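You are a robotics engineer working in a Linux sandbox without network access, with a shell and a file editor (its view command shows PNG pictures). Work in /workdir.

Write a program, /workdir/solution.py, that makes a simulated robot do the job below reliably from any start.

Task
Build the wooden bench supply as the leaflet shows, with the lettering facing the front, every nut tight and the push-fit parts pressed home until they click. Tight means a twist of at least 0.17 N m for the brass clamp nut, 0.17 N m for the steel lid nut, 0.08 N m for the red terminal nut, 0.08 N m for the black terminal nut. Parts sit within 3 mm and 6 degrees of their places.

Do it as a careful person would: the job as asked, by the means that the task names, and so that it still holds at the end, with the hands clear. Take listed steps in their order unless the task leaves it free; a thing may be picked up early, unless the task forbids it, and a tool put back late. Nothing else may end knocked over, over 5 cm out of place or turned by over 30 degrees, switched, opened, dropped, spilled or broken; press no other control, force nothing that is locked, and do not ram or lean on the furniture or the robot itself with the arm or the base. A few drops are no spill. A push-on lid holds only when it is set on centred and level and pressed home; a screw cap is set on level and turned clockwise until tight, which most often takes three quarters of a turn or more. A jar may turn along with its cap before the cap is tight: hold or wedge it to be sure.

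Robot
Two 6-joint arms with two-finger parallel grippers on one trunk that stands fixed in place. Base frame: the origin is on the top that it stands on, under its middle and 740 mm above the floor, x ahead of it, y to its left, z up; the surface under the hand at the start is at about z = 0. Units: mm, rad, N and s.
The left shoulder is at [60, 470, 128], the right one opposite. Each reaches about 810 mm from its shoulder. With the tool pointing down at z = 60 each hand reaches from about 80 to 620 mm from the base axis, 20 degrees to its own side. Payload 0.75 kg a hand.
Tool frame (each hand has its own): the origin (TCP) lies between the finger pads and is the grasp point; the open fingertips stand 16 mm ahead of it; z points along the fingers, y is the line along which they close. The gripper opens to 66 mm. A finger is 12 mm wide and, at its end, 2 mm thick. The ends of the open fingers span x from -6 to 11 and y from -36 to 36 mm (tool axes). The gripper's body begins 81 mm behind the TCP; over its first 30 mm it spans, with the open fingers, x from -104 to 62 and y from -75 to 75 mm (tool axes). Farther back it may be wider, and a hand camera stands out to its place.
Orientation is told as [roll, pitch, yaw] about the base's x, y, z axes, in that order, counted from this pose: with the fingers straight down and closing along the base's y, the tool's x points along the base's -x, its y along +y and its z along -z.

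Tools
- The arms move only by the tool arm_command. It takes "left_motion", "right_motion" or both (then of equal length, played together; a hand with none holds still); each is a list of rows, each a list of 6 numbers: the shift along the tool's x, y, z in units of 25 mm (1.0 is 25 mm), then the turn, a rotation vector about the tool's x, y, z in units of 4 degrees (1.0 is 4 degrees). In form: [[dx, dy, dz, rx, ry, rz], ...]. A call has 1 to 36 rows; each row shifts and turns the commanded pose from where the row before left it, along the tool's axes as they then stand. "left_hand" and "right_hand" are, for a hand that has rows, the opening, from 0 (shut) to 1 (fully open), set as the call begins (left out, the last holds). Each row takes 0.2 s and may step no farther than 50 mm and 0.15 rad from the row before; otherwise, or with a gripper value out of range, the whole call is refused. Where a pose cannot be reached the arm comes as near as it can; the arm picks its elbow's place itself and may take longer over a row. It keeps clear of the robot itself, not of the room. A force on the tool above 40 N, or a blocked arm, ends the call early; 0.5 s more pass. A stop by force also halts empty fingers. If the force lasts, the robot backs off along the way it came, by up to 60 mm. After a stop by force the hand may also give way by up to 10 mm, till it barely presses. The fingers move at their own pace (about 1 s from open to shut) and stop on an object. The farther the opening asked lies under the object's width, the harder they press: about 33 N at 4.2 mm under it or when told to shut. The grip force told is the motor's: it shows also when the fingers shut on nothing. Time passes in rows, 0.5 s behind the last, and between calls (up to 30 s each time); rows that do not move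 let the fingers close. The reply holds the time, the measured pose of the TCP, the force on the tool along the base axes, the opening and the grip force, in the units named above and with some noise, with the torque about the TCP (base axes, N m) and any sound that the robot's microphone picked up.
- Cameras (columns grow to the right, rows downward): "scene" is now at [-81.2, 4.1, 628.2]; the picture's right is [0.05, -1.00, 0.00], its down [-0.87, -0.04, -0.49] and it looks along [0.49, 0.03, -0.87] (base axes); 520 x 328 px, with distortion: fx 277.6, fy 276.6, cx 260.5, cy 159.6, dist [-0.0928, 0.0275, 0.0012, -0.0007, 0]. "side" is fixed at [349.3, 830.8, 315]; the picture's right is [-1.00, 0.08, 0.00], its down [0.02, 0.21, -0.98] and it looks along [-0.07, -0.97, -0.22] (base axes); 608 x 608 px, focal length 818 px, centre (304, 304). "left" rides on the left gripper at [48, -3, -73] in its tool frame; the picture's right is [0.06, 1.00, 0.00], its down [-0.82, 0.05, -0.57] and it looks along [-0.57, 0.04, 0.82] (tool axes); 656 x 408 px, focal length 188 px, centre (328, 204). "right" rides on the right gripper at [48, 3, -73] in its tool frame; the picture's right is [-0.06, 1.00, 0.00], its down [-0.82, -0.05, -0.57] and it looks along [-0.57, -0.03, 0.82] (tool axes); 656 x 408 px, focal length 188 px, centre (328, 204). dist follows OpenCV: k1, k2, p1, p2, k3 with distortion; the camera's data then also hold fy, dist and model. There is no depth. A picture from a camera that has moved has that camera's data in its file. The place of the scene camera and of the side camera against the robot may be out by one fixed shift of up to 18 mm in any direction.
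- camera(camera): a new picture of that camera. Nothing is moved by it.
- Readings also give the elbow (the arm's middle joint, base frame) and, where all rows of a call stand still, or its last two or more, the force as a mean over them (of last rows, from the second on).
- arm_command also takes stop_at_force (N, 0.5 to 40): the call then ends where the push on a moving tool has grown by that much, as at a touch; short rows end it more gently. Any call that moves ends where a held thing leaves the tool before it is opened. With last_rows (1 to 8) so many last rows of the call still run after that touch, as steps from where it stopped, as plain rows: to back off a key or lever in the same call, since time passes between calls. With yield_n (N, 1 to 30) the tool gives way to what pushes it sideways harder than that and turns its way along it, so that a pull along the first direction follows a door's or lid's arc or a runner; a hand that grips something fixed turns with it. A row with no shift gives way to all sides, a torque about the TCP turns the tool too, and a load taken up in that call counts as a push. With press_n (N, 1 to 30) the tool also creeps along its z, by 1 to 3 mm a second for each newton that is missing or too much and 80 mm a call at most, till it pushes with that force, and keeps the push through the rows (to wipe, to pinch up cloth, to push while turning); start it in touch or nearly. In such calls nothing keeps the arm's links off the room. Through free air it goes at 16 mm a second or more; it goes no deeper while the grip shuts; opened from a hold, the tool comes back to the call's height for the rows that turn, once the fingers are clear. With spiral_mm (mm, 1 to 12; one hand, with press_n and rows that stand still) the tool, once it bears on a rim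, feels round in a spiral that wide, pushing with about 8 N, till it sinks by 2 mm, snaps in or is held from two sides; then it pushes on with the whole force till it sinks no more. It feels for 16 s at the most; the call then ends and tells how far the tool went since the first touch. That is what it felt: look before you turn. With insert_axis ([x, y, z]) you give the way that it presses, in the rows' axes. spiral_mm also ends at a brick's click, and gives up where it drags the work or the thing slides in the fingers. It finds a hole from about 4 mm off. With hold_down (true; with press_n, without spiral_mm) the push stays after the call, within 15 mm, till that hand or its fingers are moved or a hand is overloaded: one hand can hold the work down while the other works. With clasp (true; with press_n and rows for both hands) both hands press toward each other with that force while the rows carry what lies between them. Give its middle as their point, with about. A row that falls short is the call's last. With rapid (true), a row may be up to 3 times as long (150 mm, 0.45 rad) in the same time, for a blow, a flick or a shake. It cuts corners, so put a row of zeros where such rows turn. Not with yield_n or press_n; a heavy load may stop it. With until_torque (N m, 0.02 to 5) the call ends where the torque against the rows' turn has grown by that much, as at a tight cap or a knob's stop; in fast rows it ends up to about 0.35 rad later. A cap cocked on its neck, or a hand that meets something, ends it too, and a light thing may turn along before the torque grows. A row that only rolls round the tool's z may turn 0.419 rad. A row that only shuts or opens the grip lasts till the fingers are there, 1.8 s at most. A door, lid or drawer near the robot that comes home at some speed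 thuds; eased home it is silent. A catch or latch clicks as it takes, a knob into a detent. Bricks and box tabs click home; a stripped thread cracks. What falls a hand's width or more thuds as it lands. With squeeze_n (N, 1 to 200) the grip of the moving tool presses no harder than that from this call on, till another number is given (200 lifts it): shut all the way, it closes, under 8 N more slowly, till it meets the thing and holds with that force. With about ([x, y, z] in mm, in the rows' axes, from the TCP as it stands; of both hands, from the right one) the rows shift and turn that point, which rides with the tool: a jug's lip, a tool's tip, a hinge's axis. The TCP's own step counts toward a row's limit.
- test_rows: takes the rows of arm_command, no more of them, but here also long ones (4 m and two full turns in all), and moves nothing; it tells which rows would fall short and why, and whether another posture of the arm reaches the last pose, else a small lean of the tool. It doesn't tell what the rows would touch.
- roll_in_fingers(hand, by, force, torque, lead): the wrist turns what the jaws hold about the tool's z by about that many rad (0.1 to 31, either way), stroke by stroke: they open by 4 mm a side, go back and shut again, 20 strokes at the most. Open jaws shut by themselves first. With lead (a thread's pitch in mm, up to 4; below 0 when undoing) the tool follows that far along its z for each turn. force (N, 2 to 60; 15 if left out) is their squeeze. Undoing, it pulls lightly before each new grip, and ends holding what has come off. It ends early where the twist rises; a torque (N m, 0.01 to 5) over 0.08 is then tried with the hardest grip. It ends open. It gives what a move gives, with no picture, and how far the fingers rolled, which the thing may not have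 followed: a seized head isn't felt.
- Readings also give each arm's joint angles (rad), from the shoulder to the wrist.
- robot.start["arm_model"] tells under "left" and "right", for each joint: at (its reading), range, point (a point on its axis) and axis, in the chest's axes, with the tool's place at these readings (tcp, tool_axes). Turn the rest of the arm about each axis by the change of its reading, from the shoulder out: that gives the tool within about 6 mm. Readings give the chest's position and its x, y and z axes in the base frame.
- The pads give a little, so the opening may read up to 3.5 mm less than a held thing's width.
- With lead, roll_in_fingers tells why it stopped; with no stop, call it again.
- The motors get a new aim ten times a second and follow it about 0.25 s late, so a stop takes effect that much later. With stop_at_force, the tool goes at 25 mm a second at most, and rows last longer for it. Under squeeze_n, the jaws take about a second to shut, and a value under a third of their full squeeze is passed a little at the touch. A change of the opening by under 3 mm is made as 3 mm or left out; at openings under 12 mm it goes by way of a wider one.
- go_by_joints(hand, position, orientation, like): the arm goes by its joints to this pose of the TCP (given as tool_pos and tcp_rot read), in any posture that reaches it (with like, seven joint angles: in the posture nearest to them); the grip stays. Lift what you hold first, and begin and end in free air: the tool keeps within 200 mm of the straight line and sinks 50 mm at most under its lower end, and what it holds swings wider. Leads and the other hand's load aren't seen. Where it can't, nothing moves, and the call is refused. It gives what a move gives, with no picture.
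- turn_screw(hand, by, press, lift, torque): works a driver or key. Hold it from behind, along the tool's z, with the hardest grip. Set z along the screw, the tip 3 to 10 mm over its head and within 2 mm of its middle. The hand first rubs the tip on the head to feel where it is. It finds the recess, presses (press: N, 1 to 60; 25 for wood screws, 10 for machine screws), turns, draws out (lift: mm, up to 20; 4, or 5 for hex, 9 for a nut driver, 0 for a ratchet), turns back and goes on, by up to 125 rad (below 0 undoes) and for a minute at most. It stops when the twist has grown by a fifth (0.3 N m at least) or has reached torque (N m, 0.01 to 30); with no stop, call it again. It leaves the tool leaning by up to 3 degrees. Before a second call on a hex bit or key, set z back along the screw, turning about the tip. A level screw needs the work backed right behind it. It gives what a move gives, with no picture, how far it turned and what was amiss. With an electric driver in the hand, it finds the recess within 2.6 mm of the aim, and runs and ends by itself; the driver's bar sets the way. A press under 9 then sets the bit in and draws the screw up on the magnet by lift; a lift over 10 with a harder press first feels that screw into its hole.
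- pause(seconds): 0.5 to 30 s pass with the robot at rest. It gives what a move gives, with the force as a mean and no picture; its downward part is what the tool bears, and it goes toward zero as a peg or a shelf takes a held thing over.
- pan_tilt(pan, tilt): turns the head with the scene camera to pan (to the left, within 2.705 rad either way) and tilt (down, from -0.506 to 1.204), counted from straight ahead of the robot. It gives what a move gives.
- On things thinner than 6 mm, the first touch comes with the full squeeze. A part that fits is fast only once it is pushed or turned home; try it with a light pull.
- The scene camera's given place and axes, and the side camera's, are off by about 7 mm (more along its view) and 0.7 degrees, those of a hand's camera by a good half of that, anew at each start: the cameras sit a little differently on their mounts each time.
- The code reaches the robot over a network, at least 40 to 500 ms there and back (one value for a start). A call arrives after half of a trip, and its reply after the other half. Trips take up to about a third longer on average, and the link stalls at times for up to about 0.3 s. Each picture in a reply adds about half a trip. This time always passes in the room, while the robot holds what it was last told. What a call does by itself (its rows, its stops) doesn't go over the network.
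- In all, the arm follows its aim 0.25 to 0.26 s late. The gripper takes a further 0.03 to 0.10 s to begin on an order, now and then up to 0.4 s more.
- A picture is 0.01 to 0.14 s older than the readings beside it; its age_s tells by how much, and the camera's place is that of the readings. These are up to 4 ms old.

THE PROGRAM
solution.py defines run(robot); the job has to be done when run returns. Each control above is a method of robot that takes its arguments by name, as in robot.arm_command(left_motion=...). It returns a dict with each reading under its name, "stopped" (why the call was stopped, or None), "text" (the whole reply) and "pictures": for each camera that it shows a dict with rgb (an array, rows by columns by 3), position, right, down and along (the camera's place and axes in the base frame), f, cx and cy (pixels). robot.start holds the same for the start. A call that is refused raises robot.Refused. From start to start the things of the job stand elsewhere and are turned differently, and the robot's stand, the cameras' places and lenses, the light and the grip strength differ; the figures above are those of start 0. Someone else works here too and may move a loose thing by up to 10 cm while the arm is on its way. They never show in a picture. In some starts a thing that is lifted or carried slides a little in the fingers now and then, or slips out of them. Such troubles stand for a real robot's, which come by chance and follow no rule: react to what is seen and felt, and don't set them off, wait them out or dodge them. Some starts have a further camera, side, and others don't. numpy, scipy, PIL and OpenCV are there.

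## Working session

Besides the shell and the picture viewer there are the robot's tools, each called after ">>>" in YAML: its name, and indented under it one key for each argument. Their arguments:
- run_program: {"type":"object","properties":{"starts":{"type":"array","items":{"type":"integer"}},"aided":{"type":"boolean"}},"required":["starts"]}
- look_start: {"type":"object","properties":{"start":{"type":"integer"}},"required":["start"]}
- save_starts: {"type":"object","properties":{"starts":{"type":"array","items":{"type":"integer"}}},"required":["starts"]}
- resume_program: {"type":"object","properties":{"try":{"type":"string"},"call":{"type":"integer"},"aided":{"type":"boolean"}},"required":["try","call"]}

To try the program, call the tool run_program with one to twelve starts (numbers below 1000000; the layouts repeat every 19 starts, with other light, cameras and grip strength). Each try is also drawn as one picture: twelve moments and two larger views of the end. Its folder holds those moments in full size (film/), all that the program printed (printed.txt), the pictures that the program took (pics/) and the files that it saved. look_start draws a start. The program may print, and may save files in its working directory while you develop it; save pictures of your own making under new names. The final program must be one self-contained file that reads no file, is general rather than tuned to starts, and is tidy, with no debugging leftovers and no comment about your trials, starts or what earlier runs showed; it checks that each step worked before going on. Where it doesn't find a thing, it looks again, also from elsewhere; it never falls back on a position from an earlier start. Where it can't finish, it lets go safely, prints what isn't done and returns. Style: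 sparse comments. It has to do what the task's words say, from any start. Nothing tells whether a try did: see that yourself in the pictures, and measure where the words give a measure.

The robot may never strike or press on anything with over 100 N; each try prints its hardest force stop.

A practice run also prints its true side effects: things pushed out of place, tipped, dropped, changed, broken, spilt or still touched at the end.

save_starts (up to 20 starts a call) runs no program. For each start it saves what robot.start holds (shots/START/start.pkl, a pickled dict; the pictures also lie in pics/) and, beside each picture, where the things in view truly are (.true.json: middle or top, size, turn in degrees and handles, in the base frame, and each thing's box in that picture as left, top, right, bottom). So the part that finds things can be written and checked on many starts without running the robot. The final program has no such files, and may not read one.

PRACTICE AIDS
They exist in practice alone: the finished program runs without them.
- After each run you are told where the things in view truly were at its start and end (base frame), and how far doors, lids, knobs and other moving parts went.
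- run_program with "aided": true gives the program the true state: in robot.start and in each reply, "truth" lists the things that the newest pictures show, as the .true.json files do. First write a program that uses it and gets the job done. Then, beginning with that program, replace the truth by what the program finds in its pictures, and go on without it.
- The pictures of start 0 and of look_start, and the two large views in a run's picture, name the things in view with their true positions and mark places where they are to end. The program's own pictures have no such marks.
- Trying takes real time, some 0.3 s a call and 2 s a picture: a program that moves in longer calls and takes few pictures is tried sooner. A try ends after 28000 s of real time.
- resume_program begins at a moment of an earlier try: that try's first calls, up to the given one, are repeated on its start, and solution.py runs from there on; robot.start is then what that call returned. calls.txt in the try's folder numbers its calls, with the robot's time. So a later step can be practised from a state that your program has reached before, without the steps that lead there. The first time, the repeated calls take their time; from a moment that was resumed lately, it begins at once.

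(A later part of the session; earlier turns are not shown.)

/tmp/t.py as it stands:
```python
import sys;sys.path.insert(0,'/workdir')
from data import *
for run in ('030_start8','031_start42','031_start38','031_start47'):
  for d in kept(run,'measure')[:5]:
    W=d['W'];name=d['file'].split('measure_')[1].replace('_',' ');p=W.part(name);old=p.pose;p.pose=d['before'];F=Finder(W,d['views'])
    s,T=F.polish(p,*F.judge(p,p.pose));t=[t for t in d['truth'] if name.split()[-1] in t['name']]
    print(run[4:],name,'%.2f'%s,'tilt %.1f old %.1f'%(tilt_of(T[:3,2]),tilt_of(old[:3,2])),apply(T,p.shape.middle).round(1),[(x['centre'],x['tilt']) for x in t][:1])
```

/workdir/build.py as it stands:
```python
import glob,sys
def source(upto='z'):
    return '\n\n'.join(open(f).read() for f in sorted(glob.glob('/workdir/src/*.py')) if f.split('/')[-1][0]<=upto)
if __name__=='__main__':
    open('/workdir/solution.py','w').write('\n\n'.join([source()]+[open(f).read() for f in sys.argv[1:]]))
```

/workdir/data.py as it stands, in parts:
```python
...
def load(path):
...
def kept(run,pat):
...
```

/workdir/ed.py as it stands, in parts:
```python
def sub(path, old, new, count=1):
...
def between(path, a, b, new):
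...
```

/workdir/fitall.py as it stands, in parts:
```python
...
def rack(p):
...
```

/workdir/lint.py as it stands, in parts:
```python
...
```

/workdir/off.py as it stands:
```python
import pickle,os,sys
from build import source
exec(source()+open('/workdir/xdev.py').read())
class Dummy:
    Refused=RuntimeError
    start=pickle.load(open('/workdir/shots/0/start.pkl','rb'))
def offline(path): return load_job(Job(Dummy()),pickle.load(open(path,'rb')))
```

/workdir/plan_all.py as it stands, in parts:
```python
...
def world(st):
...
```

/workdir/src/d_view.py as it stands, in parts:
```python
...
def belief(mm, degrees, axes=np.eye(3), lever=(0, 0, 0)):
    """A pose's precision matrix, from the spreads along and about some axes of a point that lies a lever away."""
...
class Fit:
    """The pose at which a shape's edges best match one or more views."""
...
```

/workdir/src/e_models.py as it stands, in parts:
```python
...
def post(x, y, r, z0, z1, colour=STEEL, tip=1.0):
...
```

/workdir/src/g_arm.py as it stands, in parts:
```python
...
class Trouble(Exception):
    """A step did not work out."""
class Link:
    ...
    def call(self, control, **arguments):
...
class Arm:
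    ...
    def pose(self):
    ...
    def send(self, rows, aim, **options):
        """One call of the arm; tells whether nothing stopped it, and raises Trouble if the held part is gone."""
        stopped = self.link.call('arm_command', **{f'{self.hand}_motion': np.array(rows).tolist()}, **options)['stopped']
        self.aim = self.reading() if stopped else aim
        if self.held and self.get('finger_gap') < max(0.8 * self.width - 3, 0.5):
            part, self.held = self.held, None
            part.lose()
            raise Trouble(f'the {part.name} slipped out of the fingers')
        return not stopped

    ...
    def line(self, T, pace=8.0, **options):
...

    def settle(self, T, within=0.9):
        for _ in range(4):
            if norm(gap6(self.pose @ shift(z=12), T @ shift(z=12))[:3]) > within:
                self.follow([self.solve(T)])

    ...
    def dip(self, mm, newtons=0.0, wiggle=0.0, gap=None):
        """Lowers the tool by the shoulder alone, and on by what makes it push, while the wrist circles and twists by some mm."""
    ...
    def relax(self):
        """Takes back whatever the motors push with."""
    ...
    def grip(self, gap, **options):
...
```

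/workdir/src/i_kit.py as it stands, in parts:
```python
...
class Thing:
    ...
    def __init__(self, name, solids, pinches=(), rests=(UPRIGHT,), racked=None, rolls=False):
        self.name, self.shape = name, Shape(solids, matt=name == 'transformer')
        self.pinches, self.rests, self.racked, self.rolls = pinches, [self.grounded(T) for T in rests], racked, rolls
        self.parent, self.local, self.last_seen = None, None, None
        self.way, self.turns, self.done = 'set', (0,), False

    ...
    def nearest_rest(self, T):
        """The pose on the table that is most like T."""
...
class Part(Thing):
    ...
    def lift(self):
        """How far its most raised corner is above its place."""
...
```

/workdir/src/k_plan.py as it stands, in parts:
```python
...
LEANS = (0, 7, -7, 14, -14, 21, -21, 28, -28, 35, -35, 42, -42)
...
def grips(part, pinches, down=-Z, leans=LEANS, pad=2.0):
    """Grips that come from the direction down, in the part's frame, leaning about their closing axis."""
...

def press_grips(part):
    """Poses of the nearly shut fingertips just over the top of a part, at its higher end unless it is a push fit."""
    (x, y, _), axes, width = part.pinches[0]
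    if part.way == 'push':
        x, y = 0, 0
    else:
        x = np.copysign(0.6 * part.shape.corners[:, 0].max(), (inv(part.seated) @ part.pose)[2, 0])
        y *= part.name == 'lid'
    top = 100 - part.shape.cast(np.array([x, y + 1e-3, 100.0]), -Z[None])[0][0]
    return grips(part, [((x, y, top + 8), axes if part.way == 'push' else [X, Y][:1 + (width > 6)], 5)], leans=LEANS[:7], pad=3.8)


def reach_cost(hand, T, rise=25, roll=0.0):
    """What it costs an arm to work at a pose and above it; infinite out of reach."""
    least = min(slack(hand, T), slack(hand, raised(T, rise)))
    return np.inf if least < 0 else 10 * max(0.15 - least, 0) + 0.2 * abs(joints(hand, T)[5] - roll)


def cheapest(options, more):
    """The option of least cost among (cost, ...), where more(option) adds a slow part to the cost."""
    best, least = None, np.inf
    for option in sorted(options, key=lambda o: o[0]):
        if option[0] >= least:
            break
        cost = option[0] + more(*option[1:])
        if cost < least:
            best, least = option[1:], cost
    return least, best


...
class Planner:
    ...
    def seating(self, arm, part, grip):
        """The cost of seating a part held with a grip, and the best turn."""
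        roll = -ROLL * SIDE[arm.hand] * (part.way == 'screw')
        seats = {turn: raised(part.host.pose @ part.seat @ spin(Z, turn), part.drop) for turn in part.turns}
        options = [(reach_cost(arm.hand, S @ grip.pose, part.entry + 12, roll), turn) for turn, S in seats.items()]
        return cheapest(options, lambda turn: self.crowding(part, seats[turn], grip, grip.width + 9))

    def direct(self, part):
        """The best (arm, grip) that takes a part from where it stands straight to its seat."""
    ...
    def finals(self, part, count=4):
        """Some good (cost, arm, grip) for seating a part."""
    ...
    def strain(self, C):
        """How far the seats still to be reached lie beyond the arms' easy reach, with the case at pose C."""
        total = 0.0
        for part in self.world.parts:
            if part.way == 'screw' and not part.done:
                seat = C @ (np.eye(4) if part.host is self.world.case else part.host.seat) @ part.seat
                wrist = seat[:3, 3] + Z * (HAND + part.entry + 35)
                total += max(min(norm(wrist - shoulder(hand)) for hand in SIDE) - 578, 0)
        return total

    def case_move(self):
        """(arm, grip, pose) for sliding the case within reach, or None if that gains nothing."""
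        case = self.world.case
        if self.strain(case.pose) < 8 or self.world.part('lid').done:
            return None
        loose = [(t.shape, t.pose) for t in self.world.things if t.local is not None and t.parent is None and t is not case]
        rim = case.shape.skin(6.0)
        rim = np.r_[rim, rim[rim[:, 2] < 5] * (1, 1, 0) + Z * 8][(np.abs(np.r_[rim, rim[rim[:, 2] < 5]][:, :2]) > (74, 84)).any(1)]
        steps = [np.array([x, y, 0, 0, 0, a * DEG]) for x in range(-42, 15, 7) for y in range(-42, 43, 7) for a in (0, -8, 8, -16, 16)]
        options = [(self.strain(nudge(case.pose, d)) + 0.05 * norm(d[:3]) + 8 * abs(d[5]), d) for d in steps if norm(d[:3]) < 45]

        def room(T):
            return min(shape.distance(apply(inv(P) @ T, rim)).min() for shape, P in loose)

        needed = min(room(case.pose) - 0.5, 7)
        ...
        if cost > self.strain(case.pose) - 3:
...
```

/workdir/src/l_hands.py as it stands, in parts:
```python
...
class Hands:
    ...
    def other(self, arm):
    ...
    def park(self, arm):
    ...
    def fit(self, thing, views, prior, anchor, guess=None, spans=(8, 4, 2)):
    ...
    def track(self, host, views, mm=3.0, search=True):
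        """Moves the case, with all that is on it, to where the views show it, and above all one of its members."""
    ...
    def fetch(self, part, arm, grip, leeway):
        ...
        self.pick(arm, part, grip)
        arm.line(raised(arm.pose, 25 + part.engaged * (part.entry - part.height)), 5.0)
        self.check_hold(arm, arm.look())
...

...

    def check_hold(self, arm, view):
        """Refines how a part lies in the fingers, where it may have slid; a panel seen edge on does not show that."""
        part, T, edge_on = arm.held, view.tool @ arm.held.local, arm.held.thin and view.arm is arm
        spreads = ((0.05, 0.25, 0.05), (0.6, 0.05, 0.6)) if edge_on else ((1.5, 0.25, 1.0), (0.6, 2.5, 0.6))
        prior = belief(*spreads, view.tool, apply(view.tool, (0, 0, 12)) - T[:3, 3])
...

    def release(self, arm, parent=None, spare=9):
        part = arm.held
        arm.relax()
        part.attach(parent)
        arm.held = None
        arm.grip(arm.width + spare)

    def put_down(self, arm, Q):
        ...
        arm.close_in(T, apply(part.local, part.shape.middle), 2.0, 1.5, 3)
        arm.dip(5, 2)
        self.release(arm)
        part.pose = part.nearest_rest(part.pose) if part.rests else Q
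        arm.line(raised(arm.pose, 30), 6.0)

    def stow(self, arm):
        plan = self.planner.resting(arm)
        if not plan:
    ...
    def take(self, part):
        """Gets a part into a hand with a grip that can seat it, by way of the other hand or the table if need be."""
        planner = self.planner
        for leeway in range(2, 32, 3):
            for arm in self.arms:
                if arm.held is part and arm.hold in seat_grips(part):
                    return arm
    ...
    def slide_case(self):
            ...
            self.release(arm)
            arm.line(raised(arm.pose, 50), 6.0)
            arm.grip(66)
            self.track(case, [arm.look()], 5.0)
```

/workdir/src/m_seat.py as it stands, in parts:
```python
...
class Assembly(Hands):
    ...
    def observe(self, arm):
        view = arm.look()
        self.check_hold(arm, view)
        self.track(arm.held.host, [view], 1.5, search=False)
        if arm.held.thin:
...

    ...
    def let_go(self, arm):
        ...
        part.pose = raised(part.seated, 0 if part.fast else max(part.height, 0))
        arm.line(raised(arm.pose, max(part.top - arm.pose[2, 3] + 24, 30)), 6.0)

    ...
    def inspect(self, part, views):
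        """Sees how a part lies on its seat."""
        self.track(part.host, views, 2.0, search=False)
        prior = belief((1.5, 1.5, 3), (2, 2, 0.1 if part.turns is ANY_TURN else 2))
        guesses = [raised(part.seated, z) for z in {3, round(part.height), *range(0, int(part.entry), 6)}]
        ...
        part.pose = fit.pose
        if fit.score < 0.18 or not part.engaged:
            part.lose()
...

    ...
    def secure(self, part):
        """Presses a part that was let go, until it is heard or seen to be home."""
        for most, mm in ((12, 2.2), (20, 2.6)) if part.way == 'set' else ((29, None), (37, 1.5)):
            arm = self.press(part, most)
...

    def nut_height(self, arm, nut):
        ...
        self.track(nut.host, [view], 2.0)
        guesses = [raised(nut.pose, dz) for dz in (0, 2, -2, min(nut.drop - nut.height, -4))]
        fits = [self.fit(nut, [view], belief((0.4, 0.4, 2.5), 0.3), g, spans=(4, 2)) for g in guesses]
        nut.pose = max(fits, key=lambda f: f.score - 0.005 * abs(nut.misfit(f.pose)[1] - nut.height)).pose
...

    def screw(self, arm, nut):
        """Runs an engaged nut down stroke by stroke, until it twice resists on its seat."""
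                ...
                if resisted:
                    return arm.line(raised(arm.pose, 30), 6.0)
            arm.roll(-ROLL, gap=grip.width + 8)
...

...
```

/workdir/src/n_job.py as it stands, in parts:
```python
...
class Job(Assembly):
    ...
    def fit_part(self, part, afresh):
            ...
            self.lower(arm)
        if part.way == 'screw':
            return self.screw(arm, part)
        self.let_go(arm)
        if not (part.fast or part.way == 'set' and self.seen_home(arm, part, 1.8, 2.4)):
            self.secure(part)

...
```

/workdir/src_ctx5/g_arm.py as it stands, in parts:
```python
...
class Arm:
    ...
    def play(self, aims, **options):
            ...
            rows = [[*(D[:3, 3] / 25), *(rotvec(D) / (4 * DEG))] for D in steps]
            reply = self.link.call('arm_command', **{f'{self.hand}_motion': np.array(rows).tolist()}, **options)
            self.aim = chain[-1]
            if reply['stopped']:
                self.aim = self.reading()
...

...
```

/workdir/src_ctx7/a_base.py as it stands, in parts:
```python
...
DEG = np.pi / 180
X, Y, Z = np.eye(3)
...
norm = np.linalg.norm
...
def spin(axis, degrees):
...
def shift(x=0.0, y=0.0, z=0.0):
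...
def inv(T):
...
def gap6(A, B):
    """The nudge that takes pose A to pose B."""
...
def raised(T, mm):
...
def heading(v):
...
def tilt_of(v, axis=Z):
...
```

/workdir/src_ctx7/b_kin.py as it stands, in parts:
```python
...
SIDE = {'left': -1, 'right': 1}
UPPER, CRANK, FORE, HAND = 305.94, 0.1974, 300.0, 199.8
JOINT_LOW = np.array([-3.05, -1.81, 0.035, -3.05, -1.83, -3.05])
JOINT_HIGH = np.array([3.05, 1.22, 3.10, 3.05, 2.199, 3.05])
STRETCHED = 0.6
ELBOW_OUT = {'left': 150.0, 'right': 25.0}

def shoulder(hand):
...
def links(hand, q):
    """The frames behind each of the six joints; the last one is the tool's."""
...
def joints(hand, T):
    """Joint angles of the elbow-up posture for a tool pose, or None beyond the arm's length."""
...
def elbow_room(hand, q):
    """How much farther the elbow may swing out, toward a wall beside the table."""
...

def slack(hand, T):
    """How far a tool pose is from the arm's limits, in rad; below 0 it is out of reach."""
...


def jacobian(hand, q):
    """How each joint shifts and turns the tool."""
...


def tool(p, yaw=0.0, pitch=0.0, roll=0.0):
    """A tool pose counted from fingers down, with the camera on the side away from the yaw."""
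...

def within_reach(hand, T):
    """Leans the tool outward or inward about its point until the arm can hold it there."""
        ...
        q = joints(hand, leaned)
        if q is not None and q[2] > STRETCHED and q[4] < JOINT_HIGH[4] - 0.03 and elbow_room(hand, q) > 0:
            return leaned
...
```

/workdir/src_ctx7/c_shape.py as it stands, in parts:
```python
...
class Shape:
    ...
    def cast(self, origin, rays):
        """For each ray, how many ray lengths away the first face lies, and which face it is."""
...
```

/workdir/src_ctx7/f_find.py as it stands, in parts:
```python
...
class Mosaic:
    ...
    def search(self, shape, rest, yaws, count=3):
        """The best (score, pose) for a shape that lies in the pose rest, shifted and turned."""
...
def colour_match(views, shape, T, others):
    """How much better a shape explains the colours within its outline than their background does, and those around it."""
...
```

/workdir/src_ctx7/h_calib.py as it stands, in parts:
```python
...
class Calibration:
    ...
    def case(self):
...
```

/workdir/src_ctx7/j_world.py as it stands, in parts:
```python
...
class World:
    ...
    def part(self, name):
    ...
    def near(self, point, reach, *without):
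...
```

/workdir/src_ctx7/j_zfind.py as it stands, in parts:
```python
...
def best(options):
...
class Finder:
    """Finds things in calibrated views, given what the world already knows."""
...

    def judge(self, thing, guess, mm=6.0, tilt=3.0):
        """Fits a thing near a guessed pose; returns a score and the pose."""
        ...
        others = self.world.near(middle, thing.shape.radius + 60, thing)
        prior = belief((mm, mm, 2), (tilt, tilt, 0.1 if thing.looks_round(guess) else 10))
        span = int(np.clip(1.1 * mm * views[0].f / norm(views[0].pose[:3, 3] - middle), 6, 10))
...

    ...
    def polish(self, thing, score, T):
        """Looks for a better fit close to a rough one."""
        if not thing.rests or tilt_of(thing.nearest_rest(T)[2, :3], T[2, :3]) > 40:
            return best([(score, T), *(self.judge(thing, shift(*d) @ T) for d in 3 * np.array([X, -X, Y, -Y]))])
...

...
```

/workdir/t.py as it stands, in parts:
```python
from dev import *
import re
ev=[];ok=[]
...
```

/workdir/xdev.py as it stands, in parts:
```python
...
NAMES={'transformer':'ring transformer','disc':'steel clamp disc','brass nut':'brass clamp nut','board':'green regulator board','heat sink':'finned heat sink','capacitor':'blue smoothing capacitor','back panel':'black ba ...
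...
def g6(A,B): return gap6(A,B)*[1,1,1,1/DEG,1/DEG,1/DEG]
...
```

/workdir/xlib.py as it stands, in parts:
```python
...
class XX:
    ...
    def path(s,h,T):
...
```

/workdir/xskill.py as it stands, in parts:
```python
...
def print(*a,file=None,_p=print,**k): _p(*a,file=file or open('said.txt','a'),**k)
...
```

```bash
cd /workdir && sed -i 's/^import re/import re,os/; s/re.search(.\\(row/re.search(r'"'"'\\(row/' t.py && python3 t.py 2>&1 | cut -c1-110
```

```text
031_start41 150 left 32 [ 32.   0. 217.] 81 [ 102. -193.   48.] (row 2:  : 3}
031_start41 151 left 33 [ 33.   0. 217.] 81 [ 103. -193.   48.] (row 2:  : 3}
031_start41 152 left 33 [ 33.   0. 217.] 81 [ 103. -193.   48.] (row 2:  : 3}
031_start41 153 left 33 [ 33.   0. 217.] 81 [ 103. -193.   48.] (row 1:  : 2}
031_start41 154 left 33 [ 33.   0. 217.] 81 [ 103. -193.   48.] (row 1:  : 2}
031_start41 155 left 33 [ 33.  -0. 216.] 81 [ 103. -192.   47.] (row 1:  : 2}
031_start41 170 left 17 [ 17.   3. 267.] 76 [  99. -182.  110.] (row 9:   10}
031_start41 290 left 17 [ 16.  -5. 264.] 75 [  97. -181.  108.] (row 9:   10}
031_start46 25 left 21 [-20.   6. 310.] 37 [114. -58. 165.] (row 12:  13}
031_start46 27 left 19 [ 19.  -4. 312.] 29 [133. -52. 149.] (row 3:   14}
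031_start49 25 left 16 [-14.   7. 313.] 45 [116. -68. 166.] (row 12:  13}
031_start49 134 left 474 [ 70. 469. 425.] 344 [186. 290.  44.] (row 1:  : 2}
031_start49 135 left 474 [ 70. 469. 425.] 344 [186. 290.  44.] (row 1:  : 2}
031_start49 136 left 474 [ 70. 469. 425.] 344 [186. 290.  44.] (row 1:  : 2}
031_start49 148 left 471 [109. 458. 310.] 354 [187. 300.  60.] (row 5:   10}
031_start49 149 left 470 [118. 455. 300.] 352 [186. 299.  56.] (row 4:  : 7}
031_start49 150 left 470 [118. 455. 300.] 352 [186. 299.  56.] (row 2:  : 6}
031_start49 151 left 470 [118. 455. 300.] 352 [186. 299.  56.] (row 2:  : 6}
031_start49 152 left 470 [118. 455. 300.] 352 [185. 299.  55.] (row 1:  : 2}
031_start49 153 left 470 [118. 455. 300.] 352 [185. 299.  55.] (row 1:  : 2}
031_start49 154 left 470 [117. 455. 300.] 351 [185. 298.  55.] (row 1:  : 2}
031_start49 155 left 470 [117. 455. 300.] 351 [184. 299.  55.] (row 1:  : 2}
031_start49 156 left 470 [117. 455. 300.] 351 [184. 299.  55.] (row 1:  : 2}
031_start49 157 left 470 [117. 455. 300.] 351 [184. 299.  55.] (row 1:  : 2}
031_start49 158 left 470 [117. 455. 300.] 351 [184. 299.  55.] (row 1:  : 2}
031_start49 161 left 470 [117. 455. 301.] 348 [183. 296.  57.] (row 1:  : 2}
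034_start50 1637 right 17 [ 17.  -3. 248.] 96 [ 94. 216. 102.] (row 3:  : 5}
034_start50 1639 right 17 [ 16.   6. 241.] 95 [ 94. 215.  94.] (row 5:   18}
034_start50 1640 right 18 [ 16.   6. 242.] 96 [ 95. 214.  94.] (row 4:   17}
034_start50 1641 right 18 [ 16.   6. 241.] 95 [ 95. 214.  94.] (row 4:   17}
034_start50 1642 right 18 [ 16.   6. 241.] 95 [ 95. 214.  93.] (row 4:   17}
034_start50 1643 right 18 [ 16.   6. 241.] 95 [ 95. 215.  94.] (row 1:  : 3}
034_start50 1644 right 18 [ 16.   6. 241.] 95 [ 95. 215.  94.] (row 1:  : 3}
034_start50 1645 right 18 [ 16.   6. 241.] 95 [ 95. 215.  94.] (row 1:  : 3}
ok 5 [ -5.   1. 310.] 21 [131.  41. 164.] 032_start39 50
ok 17 [ 16.   6. 238.] 95 [ 95. 214.  89.] 034_start50 1646
ok 25 [ 25.   2. 255.] 68 [  90. -180.   90.] 031_start41 242
ok 28 [ 28.  -1. 275.] 64 [  95. -178.  119.] 031_start41 209
ok 30 [ 30.  -6. 246.] 60 [  91. -180.   90.] 031_start41 182
ok 40 [ 40.   2. 238.] 107 [91. 91. 33.] 034_start50 1762
ok 51 [ 39. -33. 305.] 51 [181. -36. 164.] 031_start43 50
ok 60 [ 60.  -2. 251.] 109 [ 148. -191.   89.] 031_start41 168
ok 68 [ 68.  -0. 307.] 68 [210.  -8. 166.] 033_start54 50
ok 77 [ 77.   4. 254.] 109 [ 151. -187.   88.] 031_start41 357
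ok 81 [ 80.  -3. 243.] 125 [80. 95. 28.] 032_start47 491
ok 82 [ 82.   0. 256.] 109 [89. 71. 41.] 033_start52 139
ok 82 [ 82.  -8. 266.] 126 [81. 97. 58.] 032_start47 482
ok 82 [ 82.   1. 263.] 110 [90. 75. 49.] 033_start52 131
ok 85 [-10. -84. 309.] 84 [128. -85. 164.] 032_start47 50
ok 85 [ 85.  -9. 250.] 127 [ 87. 101.  34.] 032_start47 474
ok 94 [ 93.  16. 302.] 94 [238.  41. 167.] 033_start53 25
ok 97 [ 97.   7. 318.] 120 [112. -55. 116.] 030_start8 630
ok 97 [ 97.   9. 325.] 119 [114. -59. 125.] 030_start8 620
ok 98 [ 98.  -9. 278.] 130 [102.  81.  70.] 031_start47 105
ok 99 [ 99.   7. 328.] 134 [ 156. -140.  158.] 032_start47 462
ok 101 [100.   6. 350.] 103 [162. -22. 158.] 031_start47 29
ok 101 [101.  -6. 255.] 129 [102.  79.  39.] 032_start47 109
ok 103 [103.  -5. 267.] 128 [103.  76.  54.] 032_start47 112
ok 105 [104.  -9. 254.] 129 [102.  79.  36.] 031_start47 110
```

```bash
cd /workdir && cat > t.py <<'E'
from dev import *
import re,os
np.set_printoptions(precision=2,suppress=True)
ok=[]
for d in sorted(glob.glob('runs/03[0-4]*')):
    if not os.path.exists(d+'/log.txt'): continue
    for blk in open(d+'/log.txt').read().split('\n#')[1:]:
        for h in SIDE:
            if h+'_motion' in blk.split('\n')[0]:
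                q=np.delete(eval(re.search(h+r'_joint angles: (.*)',blk)[1]),2);L=links(h,q);w=L[4][:3,3]-shoulder(h)
                if 'out of reach' in blk and '49' in d and blk.split()[0] in('134','148','150','161'): print(q,w.round(),L[2][:3,3].round())
                elif 'out of reach' not in blk: ok.append((norm(w),q,w.round(),d[5:]))
ok.sort(key=lambda o:o[0])
for o in ok[:60:5]: print(round(o[0]),*o[1:])
E
python3 t.py; cat src/h_calib.py | sed -n 60,113p; cat pall.sh plan_all.py
```

```text
[ 0.14 -0.18  2.88  1.36  0.96 -2.6 ] [131. -19.  34.] [ 66. 469. 434.]
[ 0.24 -0.39  2.79  1.01  0.92  1.07] [140. -34.  79.] [  4. 484. 428.]
[ 0.25 -0.36  2.8   1.04  0.9   1.03] [140. -35.  74.] [ 11. 482. 430.]
[ 0.26 -0.37  2.8   1.05  0.91  1.03] [139. -37.  74.] [ 10. 483. 429.]
136 [ 0.14 -0.21  2.88  1.36  0.96 -2.62] [130. -19.  37.] 031_start49
143 [ 0.19 -0.33  2.86  1.29  0.98 -2.37] [129. -25.  56.] 031_start49
162 [ 0.25 -0.36  2.8   1.06  0.91  1.02] [140. -36.  74.] 031_start49
168 [ 1.2  -0.52  2.78 -0.    0.72 -0.17] [  48. -125.  100.] 031_start43
173 [ 0.87 -0.04  2.76  1.45  0.84  0.53] [110. 130.  29.] 034_start50
173 [ 0.86 -0.02  2.76  1.47  0.85  0.51] [112. 130.  25.] 034_start50
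179 [ 0.87 -0.17  2.74  1.33  0.86  0.74] [111. 130.  53.] 034_start50
182 [ 0.26 -0.54  2.73  0.9   1.03  1.29] [137. -36. 114.] 031_start49
192 [ 1.12 -0.41  2.69 -0.01  0.81  0.13] [  71. -146.  102.] 031_start38
201 [ 1.12 -0.49  2.66 -0.    0.94  0.12] [  69. -144.  123.] 031_start38
202 [ 1.23 -0.05  2.66 -0.99  0.86 -0.69] [ 66. 186.  43.] 032_start47
204 [ 1.23 -0.09  2.65 -0.96  0.89 -0.73] [ 65. 186.  52.] 032_start47
            mean = np.linalg.solve(precision, sum(f.precision @ gap6(np.eye(4), f.pose) for f in fits))
            self.fingers.append((self.arms.index(arm), nudge(np.eye(4), mean), whiten(precision, 0.5, 0.2)))
            self.solve()

    def see_case(self, view):
        fit = Fit(self.shape, [view], self.case, belief(15, 5), spans=(8, 4, 2))
        if fit.score < 0.45:
            mosaic = Mosaic([view], 20, square(self.x[-3:], 190), 3.0)
            guess = mosaic.search(self.shape, np.eye(4), self.x[-1] + np.arange(-16, 17, 4), 1)[0][1]
            tries = [Fit(self.shape, [view], guess @ shift(z=dz), belief(15, 5), spans=(12, 8, 4, 2)) for dz in (0, -12, 12)]
            fit = max(fit, *tries, key=lambda f: f.score)
        if fit.score > 0.38:
            seen = view.arm.camera @ inv(view.pose) @ fit.pose
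            self.sightings.append((self.arms.index(view.arm), view.reading, seen, whiten(fit.precision, 0.5, 0.15)))
            self.solve()

    def sound(self):
        """Whether enough views of each arm agree."""
        misfit = np.abs(self.errors(self.x)[len(self.x) + 6 * len(self.fingers):]).reshape(-1, 6).max(1, initial=0)
        good = [s[0] for s, e in zip(self.sightings, misfit) if e < 4]
        return all(good.count(k) >= 6 for k in range(len(self.arms)))


def home(hand):
    return tool((325, -SIDE[hand] * 420, 205), SIDE[hand] * 20)


def calibrate(link, arms, shape):
    """Calibrates both arms; returns the case's pose and the views that were taken."""
    for arm in arms:
        arm.move(home(arm.hand))
        arm.gains = arm.gains * white_balance([arm.look()])
    for tilt in (1.0, 0.85, 1.15):
        link.call('pan_tilt', pan=0.0, tilt=tilt)
        scene = View(link.picture('scene'))
        scene.balance(white_balance([scene]))
        guesses = Mosaic([scene], 20, step=4.0).search(shape, np.eye(4), range(0, 360, 8), 4)
        fit = max((Fit(shape, [scene], T, belief(10, (1, 1, 5)), spans=(5, 3, 2), spacing=1.5) for _, T in guesses),
                  key=lambda f: f.score)
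        if fit.score < 0.25:
            continue
        calibration, views = Calibration(arms, shape, fit.pose), []
        for arm in arms:
            calibration.see_fingers(arm)
            for place in CASE_VIEWS:
                T = eye_pose(arm.hand, apply(calibration.case, (0, 0, 30)), *place)
                if slack(arm.hand, T) > 0:
                    arm.move(T)
                    views.append(arm.look())
                    calibration.see_case(views[-1])
            arm.move(home(arm.hand))
        if calibration.sound():
            return calibration.case, [view.arm.locate(view) for view in views]
    raise Trouble('the case was not found')
cd /workdir; export OMP_NUM_THREADS=1 OPENBLAS_NUM_THREADS=1; (python3 plan_all.py 0 1 2 3 4 5 6 7 8 9 > v/d1.txt 2>&1 & python3 plan_all.py 10 11 12 13 14 15 16 17 18 > v/d2.txt 2>&1; wait); cat v/d1.txt v/d2.txt
from data import *
import sys,types
exec(open('xdev.py').read())
class A:
    def __init__(s,h): s.hand=h
def world(st):
    W=World();tr={}
    for f in sorted(glob.glob(f'shots/{st}/pics/*.true.json')):
        for t in json.load(open(f))['things']: tr[(t['name'],tuple(t['centre']))]=t
    tr=list(tr.values());W.case.pose=tpose([t for t in tr if 'case' in t['name']][0]);from_truth(types.SimpleNamespace(world=W),tr);return W
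if __name__=='__main__':
  for st in map(int,sys.argv[1:]):
    W=world(st);ELBOW_OUT['right']=25 if W.case.pose[1,3]>10 else 75 if W.case.pose[1,3]>-40 else 125;P=Planner(W,[A(h) for h in SIDE]);out=[];t0=time.time()
    m=P.case_move();out.append('strain %.0f'%P.strain(W.case.pose))
    if m: out.append('-> %.0f %s'%(P.strain(m[2]),g6(W.case.pose,m[2])[[0,1,5]].round()));W.case.pose=m[2]
    for p in W.parts:
        if p.local is None: 
            if 'nut' not in p.name or 'lid' in p.name: out.append(p.name+':?')
        else:
            s=''
            for k in range(4):
                c,b=P.direct(p)
                if b: s+='%s%.0f'%(b[0].hand[0],c);break
                if p.low:
                    c,b=P.handover(p)
                    if b: s+='H%s%.0f'%(b[0].hand[0],c);break
                c,b=P.closer(p) if p.rests else (0,None)
                if not b: s+='FAIL';break
                s+='%s%s%.0f'%('U' if tilt_of(b[2][:3,2])<30 else 'S',b[0].hand[0],c);p.pose=b[2]
            out.append(p.name[:4]+':'+s)
        p.attach(p.host,p.seat);p.done=True
    print(st,' '.join(out),'%.0fs'%(time.time()-t0),flush=True)
```

```bash
cd /workdir && ls -d runs/*/k | wc -l; cat > t.py <<'E'
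from data import *
exec(open('xdev.py').read())
import sys
for run in sorted(glob.glob('runs/03[2-4]*')):
    for f in sorted(glob.glob(run+'/k/*hold*')):
        d=pickle.load(open(f,'rb'));c=g6(d['before'],d['local'])
        if norm(c[:3])>2.6 or norm(c[3:])>6:
            d=kept(run[5:],f.split('/')[-1][:-4])[0];v=d['views'][0];p=d['part'];W=d['W']
            if p.thin: continue
            out=[]
            for L in(d['before'],d['local']):
                T=v.tool@L;o=W.near(T[:3,3],p.shape.radius+80);F=Fit(p.shape,[v],T,belief(.05,.05),o,(2,));i,a=colour_match([v],p.shape,T,o);out.append('%.2f %.2f %.2f |'%(F.score,i,a))
            print(run[5:],d['file'],c,*out)
E
python3 t.py 2>&1 | cut -c1-150
```

```text
29
032_start38 0115_hold_transformer [-2.7  0.3  2.6 -0.3 -4.6 -0.1] 0.14 0.49 0.94 | 0.22 0.53 0.93 |
032_start38 0117_hold_transformer [ 2.5  0.3 -1.8 -0.3  4.5 -0. ] 0.17 0.59 0.93 | 0.20 0.59 0.97 |
032_start38 0320_hold_brass_nut [ -5.2   0.3   1.    0.3 -12.3   0. ] 0.13 0.84 0.52 | 0.35 0.91 0.47 |
032_start41 0518_hold_lid [ 1.6  0.   4.7  0.  -0.7  0. ] 0.13 0.66 0.97 | 0.55 0.74 0.98 |
032_start42 0200_hold_disc [ 3.2 -0.2  1.   0.1 -0.6  0.1] 0.05 0.61 0.80 | 0.48 0.73 0.90 |
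032_start42 0373_hold_board [ 2.5 -0.6 -0.8  0.8  1.  -0. ] 0.11 0.67 0.88 | 0.68 0.68 0.95 |
032_start47 0382_hold_lid_nut [-4.9  0.  -0.6 -0.1  6.8  0. ] 0.03 0.33 0.16 | 0.33 0.59 0.17 |
032_start47 0541_hold_outlet [-6.4  0.1  1.   0.2 -1.1 -0.4] 0.04 0.28 0.74 | 0.22 0.71 0.94 |
032_start47 0653_hold_voltmeter [-0.7 -0.1 -4.   0.1  3.3 -0.8] 0.12 0.42 0.85 | 0.46 0.58 0.90 |
033_start52 0140_hold_transformer [-2.8 -0.3  1.7  0.4 -6.7 -0.1] 0.28 0.77 0.93 | 0.44 0.77 0.90 |
033_start52 0144_hold_transformer [ 3.4  0.  -1.9  0.   5.7  0. ] 0.17 0.46 0.92 | 0.31 0.52 0.95 |
033_start55 0148_hold_transformer [-3.1 -0.3  1.9  0.1 -3.7 -0.1] 0.24 0.76 0.95 | 0.33 0.78 0.91 |
033_start55 0152_hold_transformer [ 3.   0.2 -0.8 -0.1  4.1  0. ] 0.15 0.58 0.90 | 0.33 0.60 0.95 |
034_start50 0193_hold_transformer [ 2.4 -0.2  1.  -0.1 -0.5 -0. ] 0.02 0.53 0.88 | 0.13 0.55 0.92 |
034_start50 1607_hold_lid_nut [ 2.7 -0.3 -0.  -0.2  2.3  0. ] 0.06 0.72 0.98 | 0.46 0.77 0.98 |
034_start50 1756_hold_voltmeter [-3.   0.1  3.3  0.  -6.5  0. ] 0.56 0.74 0.99 | 0.62 0.80 0.97 |
034_start50 1849_hold_switch [ -1.5   0.    1.5   0.  -18.7  -0. ] 0.23 0.35 0.85 | 0.38 0.53 0.85 |
034_start50 1853_hold_switch [ 0.5 -0.1  0.5  0.1 19.9  0.1] 0.29 0.65 0.81 | 0.58 0.64 0.99 |
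034_start53 0132_hold_transformer [ 3.4 -0.2 -1.2  0.3  8.6  0. ] 0.03 0.63 0.89 | 0.27 0.65 0.93 |
```

```bash
cd /workdir && cp -r src src_ctx8 && cat ed.py && cat > t.py <<'E'
from ed import *
sub('b_',"STRETCHED = 0.6\n","STRETCHED, FOLDED = 0.6, 2.7\n")
between('b_',"def slack(hand, T):","def jacobian",'''def post_room(hand, T):
    """How much closer the forearm may come to the camera post."""
    start = shoulder(hand)[:2]
    span = T[:2, 3] - HAND * T[:2, 2] - start
    return norm(start + span * np.clip(-(start @ span) / (span @ span), 0, 1)) - 55


def slack(hand, T, stretched=STRETCHED):
    """How far a tool pose is from the arm's limits, in rad; below 0 it is out of reach."""
    q = joints(hand, T)
    if q is None:
        return -1.0
    return min((q - JOINT_LOW).min(), (JOINT_HIGH - q).min(), q[2] - stretched, FOLDED - q[2], q[4] - 0.25, 1.7 - abs(q[3]),
               elbow_room(hand, q) / 100, post_room(hand, T) / 300)


''')
sub('g_',"""        stopped = self.link.call('arm_command', **{f'{self.hand}_motion': np.array(rows).tolist()}, **options)['stopped']
""","""        reply = self.link.call('arm_command', **{f'{self.hand}_motion': np.array(rows).tolist()}, **options)
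        stopped = reply['stopped'] or 'out of reach' in reply['text']
""")
sub('g_',"    def settle(self, T, within=0.9):","""    def lift(self, mm, pace=6.0):
        self.line(within_reach(self.hand, raised(self.pose, mm), STRETCHED - 0.17), pace)

    def settle(self, T, within=0.9):""")
sub('b_',"def within_reach(hand, T):","def within_reach(hand, T, stretched=STRETCHED):")
sub('b_',"q[2] > STRETCHED and q[4]","q[2] > stretched and q[4]")
sub('b_',"STRETCHED, FOLDED = 0.6, 2.7","OVERSTRETCHED, STRETCHED, FOLDED = 0.43, 0.6, 2.7")
sub('g_',"STRETCHED - 0.17","OVERSTRETCHED")
sub('k_','''def reach_cost(hand, T, rise=25, roll=0.0):
    """What it costs an arm to work at a pose and above it; infinite out of reach."""
    least = min(slack(hand, T), slack(hand, raised(T, rise)))
''','''def reach_cost(hand, T, rise=25, roll=0.0, stretched=STRETCHED):
    """What it costs an arm to work at a pose and above it; infinite out of reach."""
    least = min(slack(hand, T, stretched), slack(hand, raised(T, rise), stretched))
''')
sub('k_','''        options = [(reach_cost(arm.hand, S @ grip.pose, part.entry + 12, roll), turn) for turn, S in seats.items()]
''','''        limits = ((0, STRETCHED), (8, OVERSTRETCHED))[:1 + (part.way == 'screw')]
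        options = [(more + reach_cost(arm.hand, S @ grip.pose, part.entry + 12 - part.drop * (more > 0), roll, limit), turn)
                   for turn, S in seats.items() for more, limit in limits]
''')
between('k_',"def press_grips(part):","def reach_cost",'''def press_grips(part):
    """Poses of the nearly shut fingertips just over the top of a part, toward its higher end unless it is a push fit."""
    (_, y, _), axes, width = part.pinches[0]
    y *= part.name == 'lid'
    end, slope = 0.6 * part.shape.corners[:, 0].max(), (inv(part.seated) @ part.pose)[2, 0] / DEG
    places = [0] if part.way == 'push' else [end * np.clip(slope, -1, 1), np.copysign(end, slope)]
    tops = [100 - part.shape.cast(np.array([x + 1e-3, y + 1e-3, 100.0]), -Z[None])[0][0] for x in places]
    axes = axes if part.way == 'push' else [X, Y][:1 + (width > 6)]
    return grips(part, [((x, y, top + 8), axes, 5) for x, top in zip(places, tops)], leans=LEANS[:7], pad=3.8)


''')
sub('i_',"self.way, self.turns, self.done = 'set', (0,), False","self.way, self.turns, self.done, self.thin = 'set', (0,), False, False")
sub('j_z',"def judge(self, thing, guess, mm=6.0, tilt=3.0):","def judge(self, thing, guess, mm=6.0, tilt=3.0, high=2.0):")
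sub('j_z',"belief((mm, mm, 2), (tilt","belief((mm, mm, high), (tilt")
sub('j_z','''        if not thing.rests or tilt_of(''','''        rack = self.world.rack
        if thing.thin and rack.local is not None and norm(gap6(rack.pose @ thing.racked, T)[:3]) < 25:
            slots = rack.pose @ thing.racked, shift(*T[:2, 3]) @ spin(Z, heading(T[:3, 0]))
            return best(self.judge(thing, raised(S, thing.racked[2, 3] - S[2, 3]) @ shift(x), 4.0, 1.0, 0.3) for S in slots for x in (0, 5, -5))
        if not thing.rests or tilt_of(''')
sub('l_',"        arm.line(raised(arm.pose, 25 + part.engaged * (part.entry - part.height)), 5.0)","        arm.lift(25 + part.engaged * (part.entry - part.height), 5.0)")
sub('l_',"def check_hold(self, arm, view):","def check_hold(self, arm, view, pushed=False):")
sub('l_',"else ((1.5, 0.25, 1.0), (0.6, 2.5, 0.6))","else ((1.5, 0.25, 1.0 + pushed), (0.6, 2.5, 0.6))")
sub('l_',"""        arm.dip(5, 2)
        self.release(arm)
        part.pose = part.nearest_rest(part.pose) if part.rests else Q
        arm.line(raised(arm.pose, 30), 6.0)
""","""        arm.dip(5, 2)
        if arm.pose[2, 3] > T[2, 3] + 12:
            raise Trouble(f'the {part.name} did not get down to the table')
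        self.release(arm)
        part.pose = part.nearest_rest(part.pose) if part.rests else Q
        arm.lift(30)
""")
sub('l_',"            arm.line(raised(arm.pose, 50), 6.0)\n            arm.grip(66)","            arm.lift(50)\n            arm.grip(66)")
sub('l_',"""        planner = self.planner
        for leeway""","""        planner = self.planner
        if not planner.finals(part, 1):
            raise Trouble(f'the seat of the {part.name} is out of reach')
        for leeway""")
sub('m_',"        self.check_hold(arm, view)\n        self.track(arm.held.host","        self.check_hold(arm, view, pushed=True)\n        self.track(arm.held.host")
sub('m_',"arm.line(raised(arm.pose, max(part.top - arm.pose[2, 3] + 24, 30)), 6.0)","arm.lift(max(part.top - arm.pose[2, 3] + 24, 30))")
sub('m_',"        arm.relax()\n        arm.line(raised(arm.pose, 30), 6.0)\n        return arm","        arm.relax()\n        arm.lift(30)\n        return arm")
sub('m_',"return arm.line(raised(arm.pose, 30), 6.0)","return arm.lift(30)")
sub('m_','''        self.track(part.host, views, 2.0, search=False)
''','''        case, covers = self.world.case, part.name == 'lid'
        if covers:
            seen = self.fit(part, views, belief((6, 6, 3), 3), part.pose, spans=(12, 6, 3)).pose
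            case.pose = shift(*seen[:2, 3], case.pose[2, 3]) @ spin(Z, heading(seen[:3, 0]))
        self.track(part.host, views, 2.0, search=not covers)
''')
sub('m_',"fit.score < 0.18 or","fit.score < 0.08 or")
sub('m_',"((12, 2.2), (20, 2.6)) if part.way == 'set'","((12 + 4 * part.thin, 2.0), (20 + 4 * part.thin, 2.6)) if part.way == 'set'")
sub('m_','''        guesses = [raised(nut.pose, dz) for dz in (0, 2, -2, min(nut.drop - nut.height, -4))]
''','''        guesses = [nut.pose, *(raised(nut.seated, z) for z in np.arange(0, nut.entry + 2, 2))]
''')
sub('n_',"""        if part.way == 'screw':
            return self.screw(arm, part)
        self.let_go(arm)
        if not (part.fast or part.way == 'set' and self.seen_home""","""        if part.way == 'screw':
            return self.screw(arm, part)
        self.park(self.other(arm))
        self.let_go(arm)
        if not (part.fast or part.way == 'set' and not part.thin and self.seen_home""")
sub('n_',"""                    arm.relax()
                    arm.line(within_reach(arm.hand, raised(arm.pose, np.clip(200 - arm.pose[2, 3], 0, 45))), 6.0)
""","""                    arm.relax()
                    if not arm.held:
                        arm.grip(arm.gap + 8)
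                    arm.lift(np.clip(200 - arm.pose[2, 3], 0, 45))
""")
E
python3 t.py && python3 lint.py; grep -n "arm.line(raised(arm.pose" src/*.py; bash pall.sh
```

```text
def sub(path, old, new, count=1):
    path='/workdir/src/'+[f for f in __import__('os').listdir('/workdir/src') if f.startswith(path)][0]
    s=open(path).read(); assert old in s,(path,old); open(path,'w').write(s.replace(old,new,count))
def between(path, a, b, new):
    path='/workdir/src/'+[f for f in __import__('os').listdir('/workdir/src') if f.startswith(path)][0]
    s=open(path).read(); i=s.index(a); j=len(s) if b is None else s.index(b,i+1); open(path,'w').write(s[:i]+new+s[j:])
undefined []
unused ['run']
long [144, 141] lines 2348
0 strain 0 tran:l1 disc:l1 bras:l1 boar:l2 heat:Hl2 capa:Hl0 back:l1 fron:l0 lid:r0 lid :l0 lid :r0 outl:Sr5Ur3l2 volt:r2 swit:Ur3r2 knob:r2 13s
1 strain 0 tran:l0 disc:l8 bras:l2 boar:l1 heat:Hl2 capa:Hl1 back:l0 fron:l0 lid:r1 lid :l0 lid :l0 outl:Sr3Ur3r2 volt:Ul3l2 swit:Ul4l2 knob:r0 40s
2 strain 30 -> 0 [-28. -21.   0.] tran:r0 disc:l4 bras:Ul0r0 boar:l2 heat:Hl2 capa:Hl1 back:l4 fron:l2 lid:r0 lid :r0 lid :Ur2r0 outl:Ur5r2 volt:r2 swit:Sr2Ul3r2 knob:r1 13s
3 strain 35 -> 0 [-21. -21.  -8.] tran:l0 disc:l1 bras:l0 boar:l1 heat:Hl2 capa:Hl5 back:l1 fron:l0 lid:r2 lid :l0 lid :Ur3r0 outl:Ur5l2 volt:Ur2l2 swit:Sr1Ur2l2 knob:r0 15s
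4 strain 23 -> 0 [-14. -21.   0.] tran:r0 disc:l4 bras:Ul0r0 boar:r1 heat:Hl2 capa:Hl1 back:l6 fron:l2 lid:r0 lid :Ul3r0 lid :r0 outl:Ur4r2 volt:r3 swit:Ur9r2 knob:r0 11s
5 strain 0 tran:l2 disc:l1 bras:l1 boar:l1 heat:Hl1 capa:Hr3 back:l2 fron:l0 lid:r0 lid :l0 lid :r0 outl:Ur4l2 volt:r4 swit:Sl3Ul3r2 knob:l1 16s
6 strain 35 -> 0 [-28. -28.   0.] tran:r0 disc:l5 bras:r0 boar:l3 heat:Hl2 capa:Hl1 back:l6 fron:l2 lid:r0 lid :r1 lid :Ur4r0 outl:Sr3Ur3r2 volt:r2 swit:Ur3r2 knob:r0 11s
7 strain 6 tran:r0 disc:l3 bras:r0 boar:l1 heat:Hl2 capa:Hl1 back:l4 fron:l1 lid:r0 lid :l10 lid :r0 outl:Ur4r2 volt:r2 swit:Sr2Ur3r2 knob:r2 11s
8 strain 0 tran:r0 disc:l1 bras:r0 boar:l1 heat:Hl2 capa:Hl2 back:l1 fron:l2 lid:r1 lid :r0 lid :r0 outl:Sr6Ur3r2 volt:r3 swit:Ur4r2 knob:r0 12s
9 strain 0 tran:r0 disc:l2 bras:r0 boar:l1 heat:Hl2 capa:Hl1 back:l2 fron:l1 lid:r0 lid :r0 lid :r0 outl:Ur4r2 volt:r2 swit:Ur3r2 knob:r0 15s
10 strain 8 tran:r1 disc:l3 bras:Ul1r0 boar:Ul4l0 heat:Hl2 capa:Hl1 back:l4 fron:l0 lid:r1 lid :Ul3r1 lid :r0 outl:Ur3r2 volt:r3 swit:Sr2Ur3r2 knob:r0 13s
11 strain 0 tran:l1 disc:l2 bras:r1 boar:l2 heat:Hl1 capa:Hr0 back:l1 fron:l2 lid:r1 lid :l0 lid :r0 outl:Sr5Ur3r2 volt:r3 swit:Sr2Ur3r2 knob:r0 18s
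12 strain 37 -> 0 [-28. -35.   0.] tran:l0 disc:l1 bras:l0 boar:l1 heat:Hl2 capa:Hl3 back:l2 fron:l0 lid:r2 lid :l0 lid :Ur3r0 outl:Ur4r2 volt:Ur4l2 swit:Ur3r2 knob:r0 13s
13 strain 0 tran:l0 disc:l8 bras:l0 boar:l1 heat:Hl1 capa:Hl1 back:l1 fron:l0 lid:r0 lid :l0 lid :r0 outl:Sr4Ur3l2 volt:r2 swit:Ul3r2 knob:r0 35s
14 strain 18 -> 0 [-28.   7.   0.] tran:r0 disc:l2 bras:Ul2r0 boar:l1 heat:Hr4 capa:Hl1 back:l2 fron:l0 lid:r1 lid :Ur1l0 lid :r0 outl:Ur8l3 volt:r2 swit:Sr4Ur3r2 knob:r1 15s
15 strain 9 -> 0 [  0. -14.   0.] tran:l0 disc:l1 bras:l0 boar:l1 heat:Hl2 capa:Hl2 back:l1 fron:l0 lid:r2 lid :l0 lid :r0 outl:Sl4Ul3l2 volt:r4 swit:Ur2l2 knob:r0 15s
16 strain 0 tran:l0 disc:l1 bras:l0 boar:l1 heat:Hr3 capa:Hl1 back:l2 fron:l0 lid:r0 lid :Ul1l0 lid :Ur4r0 outl:Ul6l2 volt:r2 swit:Sr3Ur3r2 knob:r0 18s
17 strain 22 -> 0 [-14. -21.   0.] tran:l0 disc:l1 bras:l0 boar:l1 heat:Sl5Hr2 capa:Hl2 back:l1 fron:l0 lid:r1 lid :l0 lid :Ur4r0 outl:Ul4l2 volt:r3 swit:Ur3r2 knob:r0 15s
18 strain 36 -> 0 [-42. -14.   0.] tran:l0 disc:l2 bras:l0 boar:l1 heat:Hl2 capa:Hl1 back:l1 fron:l0 lid:r1 lid :l0 lid :Ul3r0 outl:Ur3l2 volt:r3 swit:Ul4r2 knob:r0 20s
```

```bash
cd /workdir && cat > t.py <<'E'
from ed import *
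between('k_',"        limits = ((0, STRETCHED)","        return cheapest(options, lambda turn",'''        far = part.way == 'screw' and stretch(part, seats[0]) > 590
        rise, limit = (part.entry + 9 - part.drop, OVERSTRETCHED) if far else (part.entry + 12, STRETCHED)
        options = [(reach_cost(arm.hand, S @ grip.pose, rise, roll, limit), turn) for turn, S in seats.items()]
''')
sub('k_',"def cheapest(options, more):",'''def stretch(nut, seat):
    """How far the nearer arm has to stretch from shoulder to wrist to hold a nut over its seat."""
    return min(norm(seat[:3, 3] + Z * (HAND + nut.entry + 35) - shoulder(hand)) for hand in SIDE)


def cheapest(options, more):''')
between('k_',"        total = 0.0\n        for part in self.world.parts:","    def case_move",'''        seats = [(part, C @ (np.eye(4) if part.host is self.world.case else part.host.seat) @ part.seat)
                 for part in self.world.parts if part.way == 'screw' and not part.done]
        return sum(max(stretch(*seat) - 578, 0) for seat in seats)

''')
sub('j_z','''            slots = rack.pose @ thing.racked, shift(*T[:2, 3]) @ spin(Z, heading(T[:3, 0]))
            return best(self.judge(thing, raised(S, thing.racked[2, 3] - S[2, 3]) @ shift(x), 4.0, 1.0, 0.3) for S in slots for x in (0, 5, -5))
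''','''            slots = [shift(*S[:2, 3], thing.racked[2, 3]) @ spin(Z, heading(S[:3, 0])) for S in (rack.pose @ thing.racked, T)]
            return best(self.judge(thing, S @ shift(x), 4.0, 1.0, 0.3) for S in slots for x in (0, 5, -5))
''')
E
python3 t.py && python3 lint.py; python3 plan_all.py 7; cat > t.py <<'E'
from off import *
J=offline('runs/034_start50/ck_done9.pkl');W=J.world;P=J.planner
p=W.parts[10];print(P.direct(p),stretch(p,p.seated))
E
python3 t.py; cat > t.py <<'E'
from data import *
exec(open('xdev.py').read())
for run in sorted(glob.glob('runs/03[2-4]*')):
    for d in kept(run[5:],'measure_*panel'):
        W=d['W'];p=W.part(d['file'][13:].replace('_',' '));p.pose=d['before'];F=Finder(W,d['views']);s,T=F.polish(p,*F.judge(p,p.pose))
        t=[t for t in d['truth'] if t['name']==NAMES[p.name]];c=[t for t in d['truth'] if 'case' in t['name']]
        print(run[5:],d['file'],'%.2f'%s,g6(d['before'],T),(T[:3,3]-np.r_[t[0]['centre'][:2],6]) if t else '')
E
python3 t.py
```

```text
undefined []
unused ['run']
long [141] lines 2349
7 strain 6 tran:r0 disc:l3 bras:r0 boar:l1 heat:Hl2 capa:Hl1 back:l4 fron:l1 lid:r0 lid :Ul1r0 lid :r0 outl:Ur4r2 volt:r2 swit:Sr2Ur3r2 knob:r2 9s
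(inf, None) 591.0268598238359
032_start39 0150_measure_back_panel 0.66 [-0.9 -0.8 -1.1 -0.1  0.9  0. ] [ 5.9 -7.6  0.2]
032_start39 0227_measure_back_panel 0.40 [-3.1  1.6 -1.8 -3.7 -0.2  2.9] [ 8.4 -7.  11. ]
032_start39 0337_measure_front_panel 0.77 [-1.2 -0.7 -1.  -0.2  0.3 -0. ] [ 5.  -6.5  0.6]
032_start41 0192_measure_back_panel 0.56 [-4.1  0.8  1.5  0.2  1.7  0.5] [ 4.  -4.3 -0.2]
032_start41 0263_measure_front_panel 0.55 [-3.2  0.8  0.9  1.9 -1.8 -0.8] [ 4.1 -4.3  0. ]
032_start41 0352_measure_front_panel 0.46 [-2.9 -4.6  4.2 -3.9  1.9 -0.5] [-2.2 -1.4 29.9]
032_start41 0413_measure_front_panel 0.15 [ 2.3  6.8 -3.6  4.5 -5.7 -2.7] [  4.1 -25.6  26.3]
032_start47 0143_measure_back_panel 0.52 [-0.9  0.1 -0.2  0.2  0.9 -0.1] [ 4.7 -1.4 -0.2]
032_start47 0183_measure_front_panel 0.76 [-7.2  0.3 -1.1 -0.3  0.3 -0.1] [ 5.  -1.3 -0.1]
034_start50 0243_measure_back_panel 0.53 [-8.6 -1.3  5.6 -1.   0.7 -1.1] [ 2.5  7.  -0.7]
034_start50 0281_measure_back_panel 0.61 [-3.1  0.3  2.8  0.5  1.5 -0.6] [ 0.3  6.3 -0.9]
034_start50 0421_measure_front_panel 0.61 [-4.6  2.  -3.8  0.3  1.8  0.1] [ 2.2  6.5 -1.2]
```

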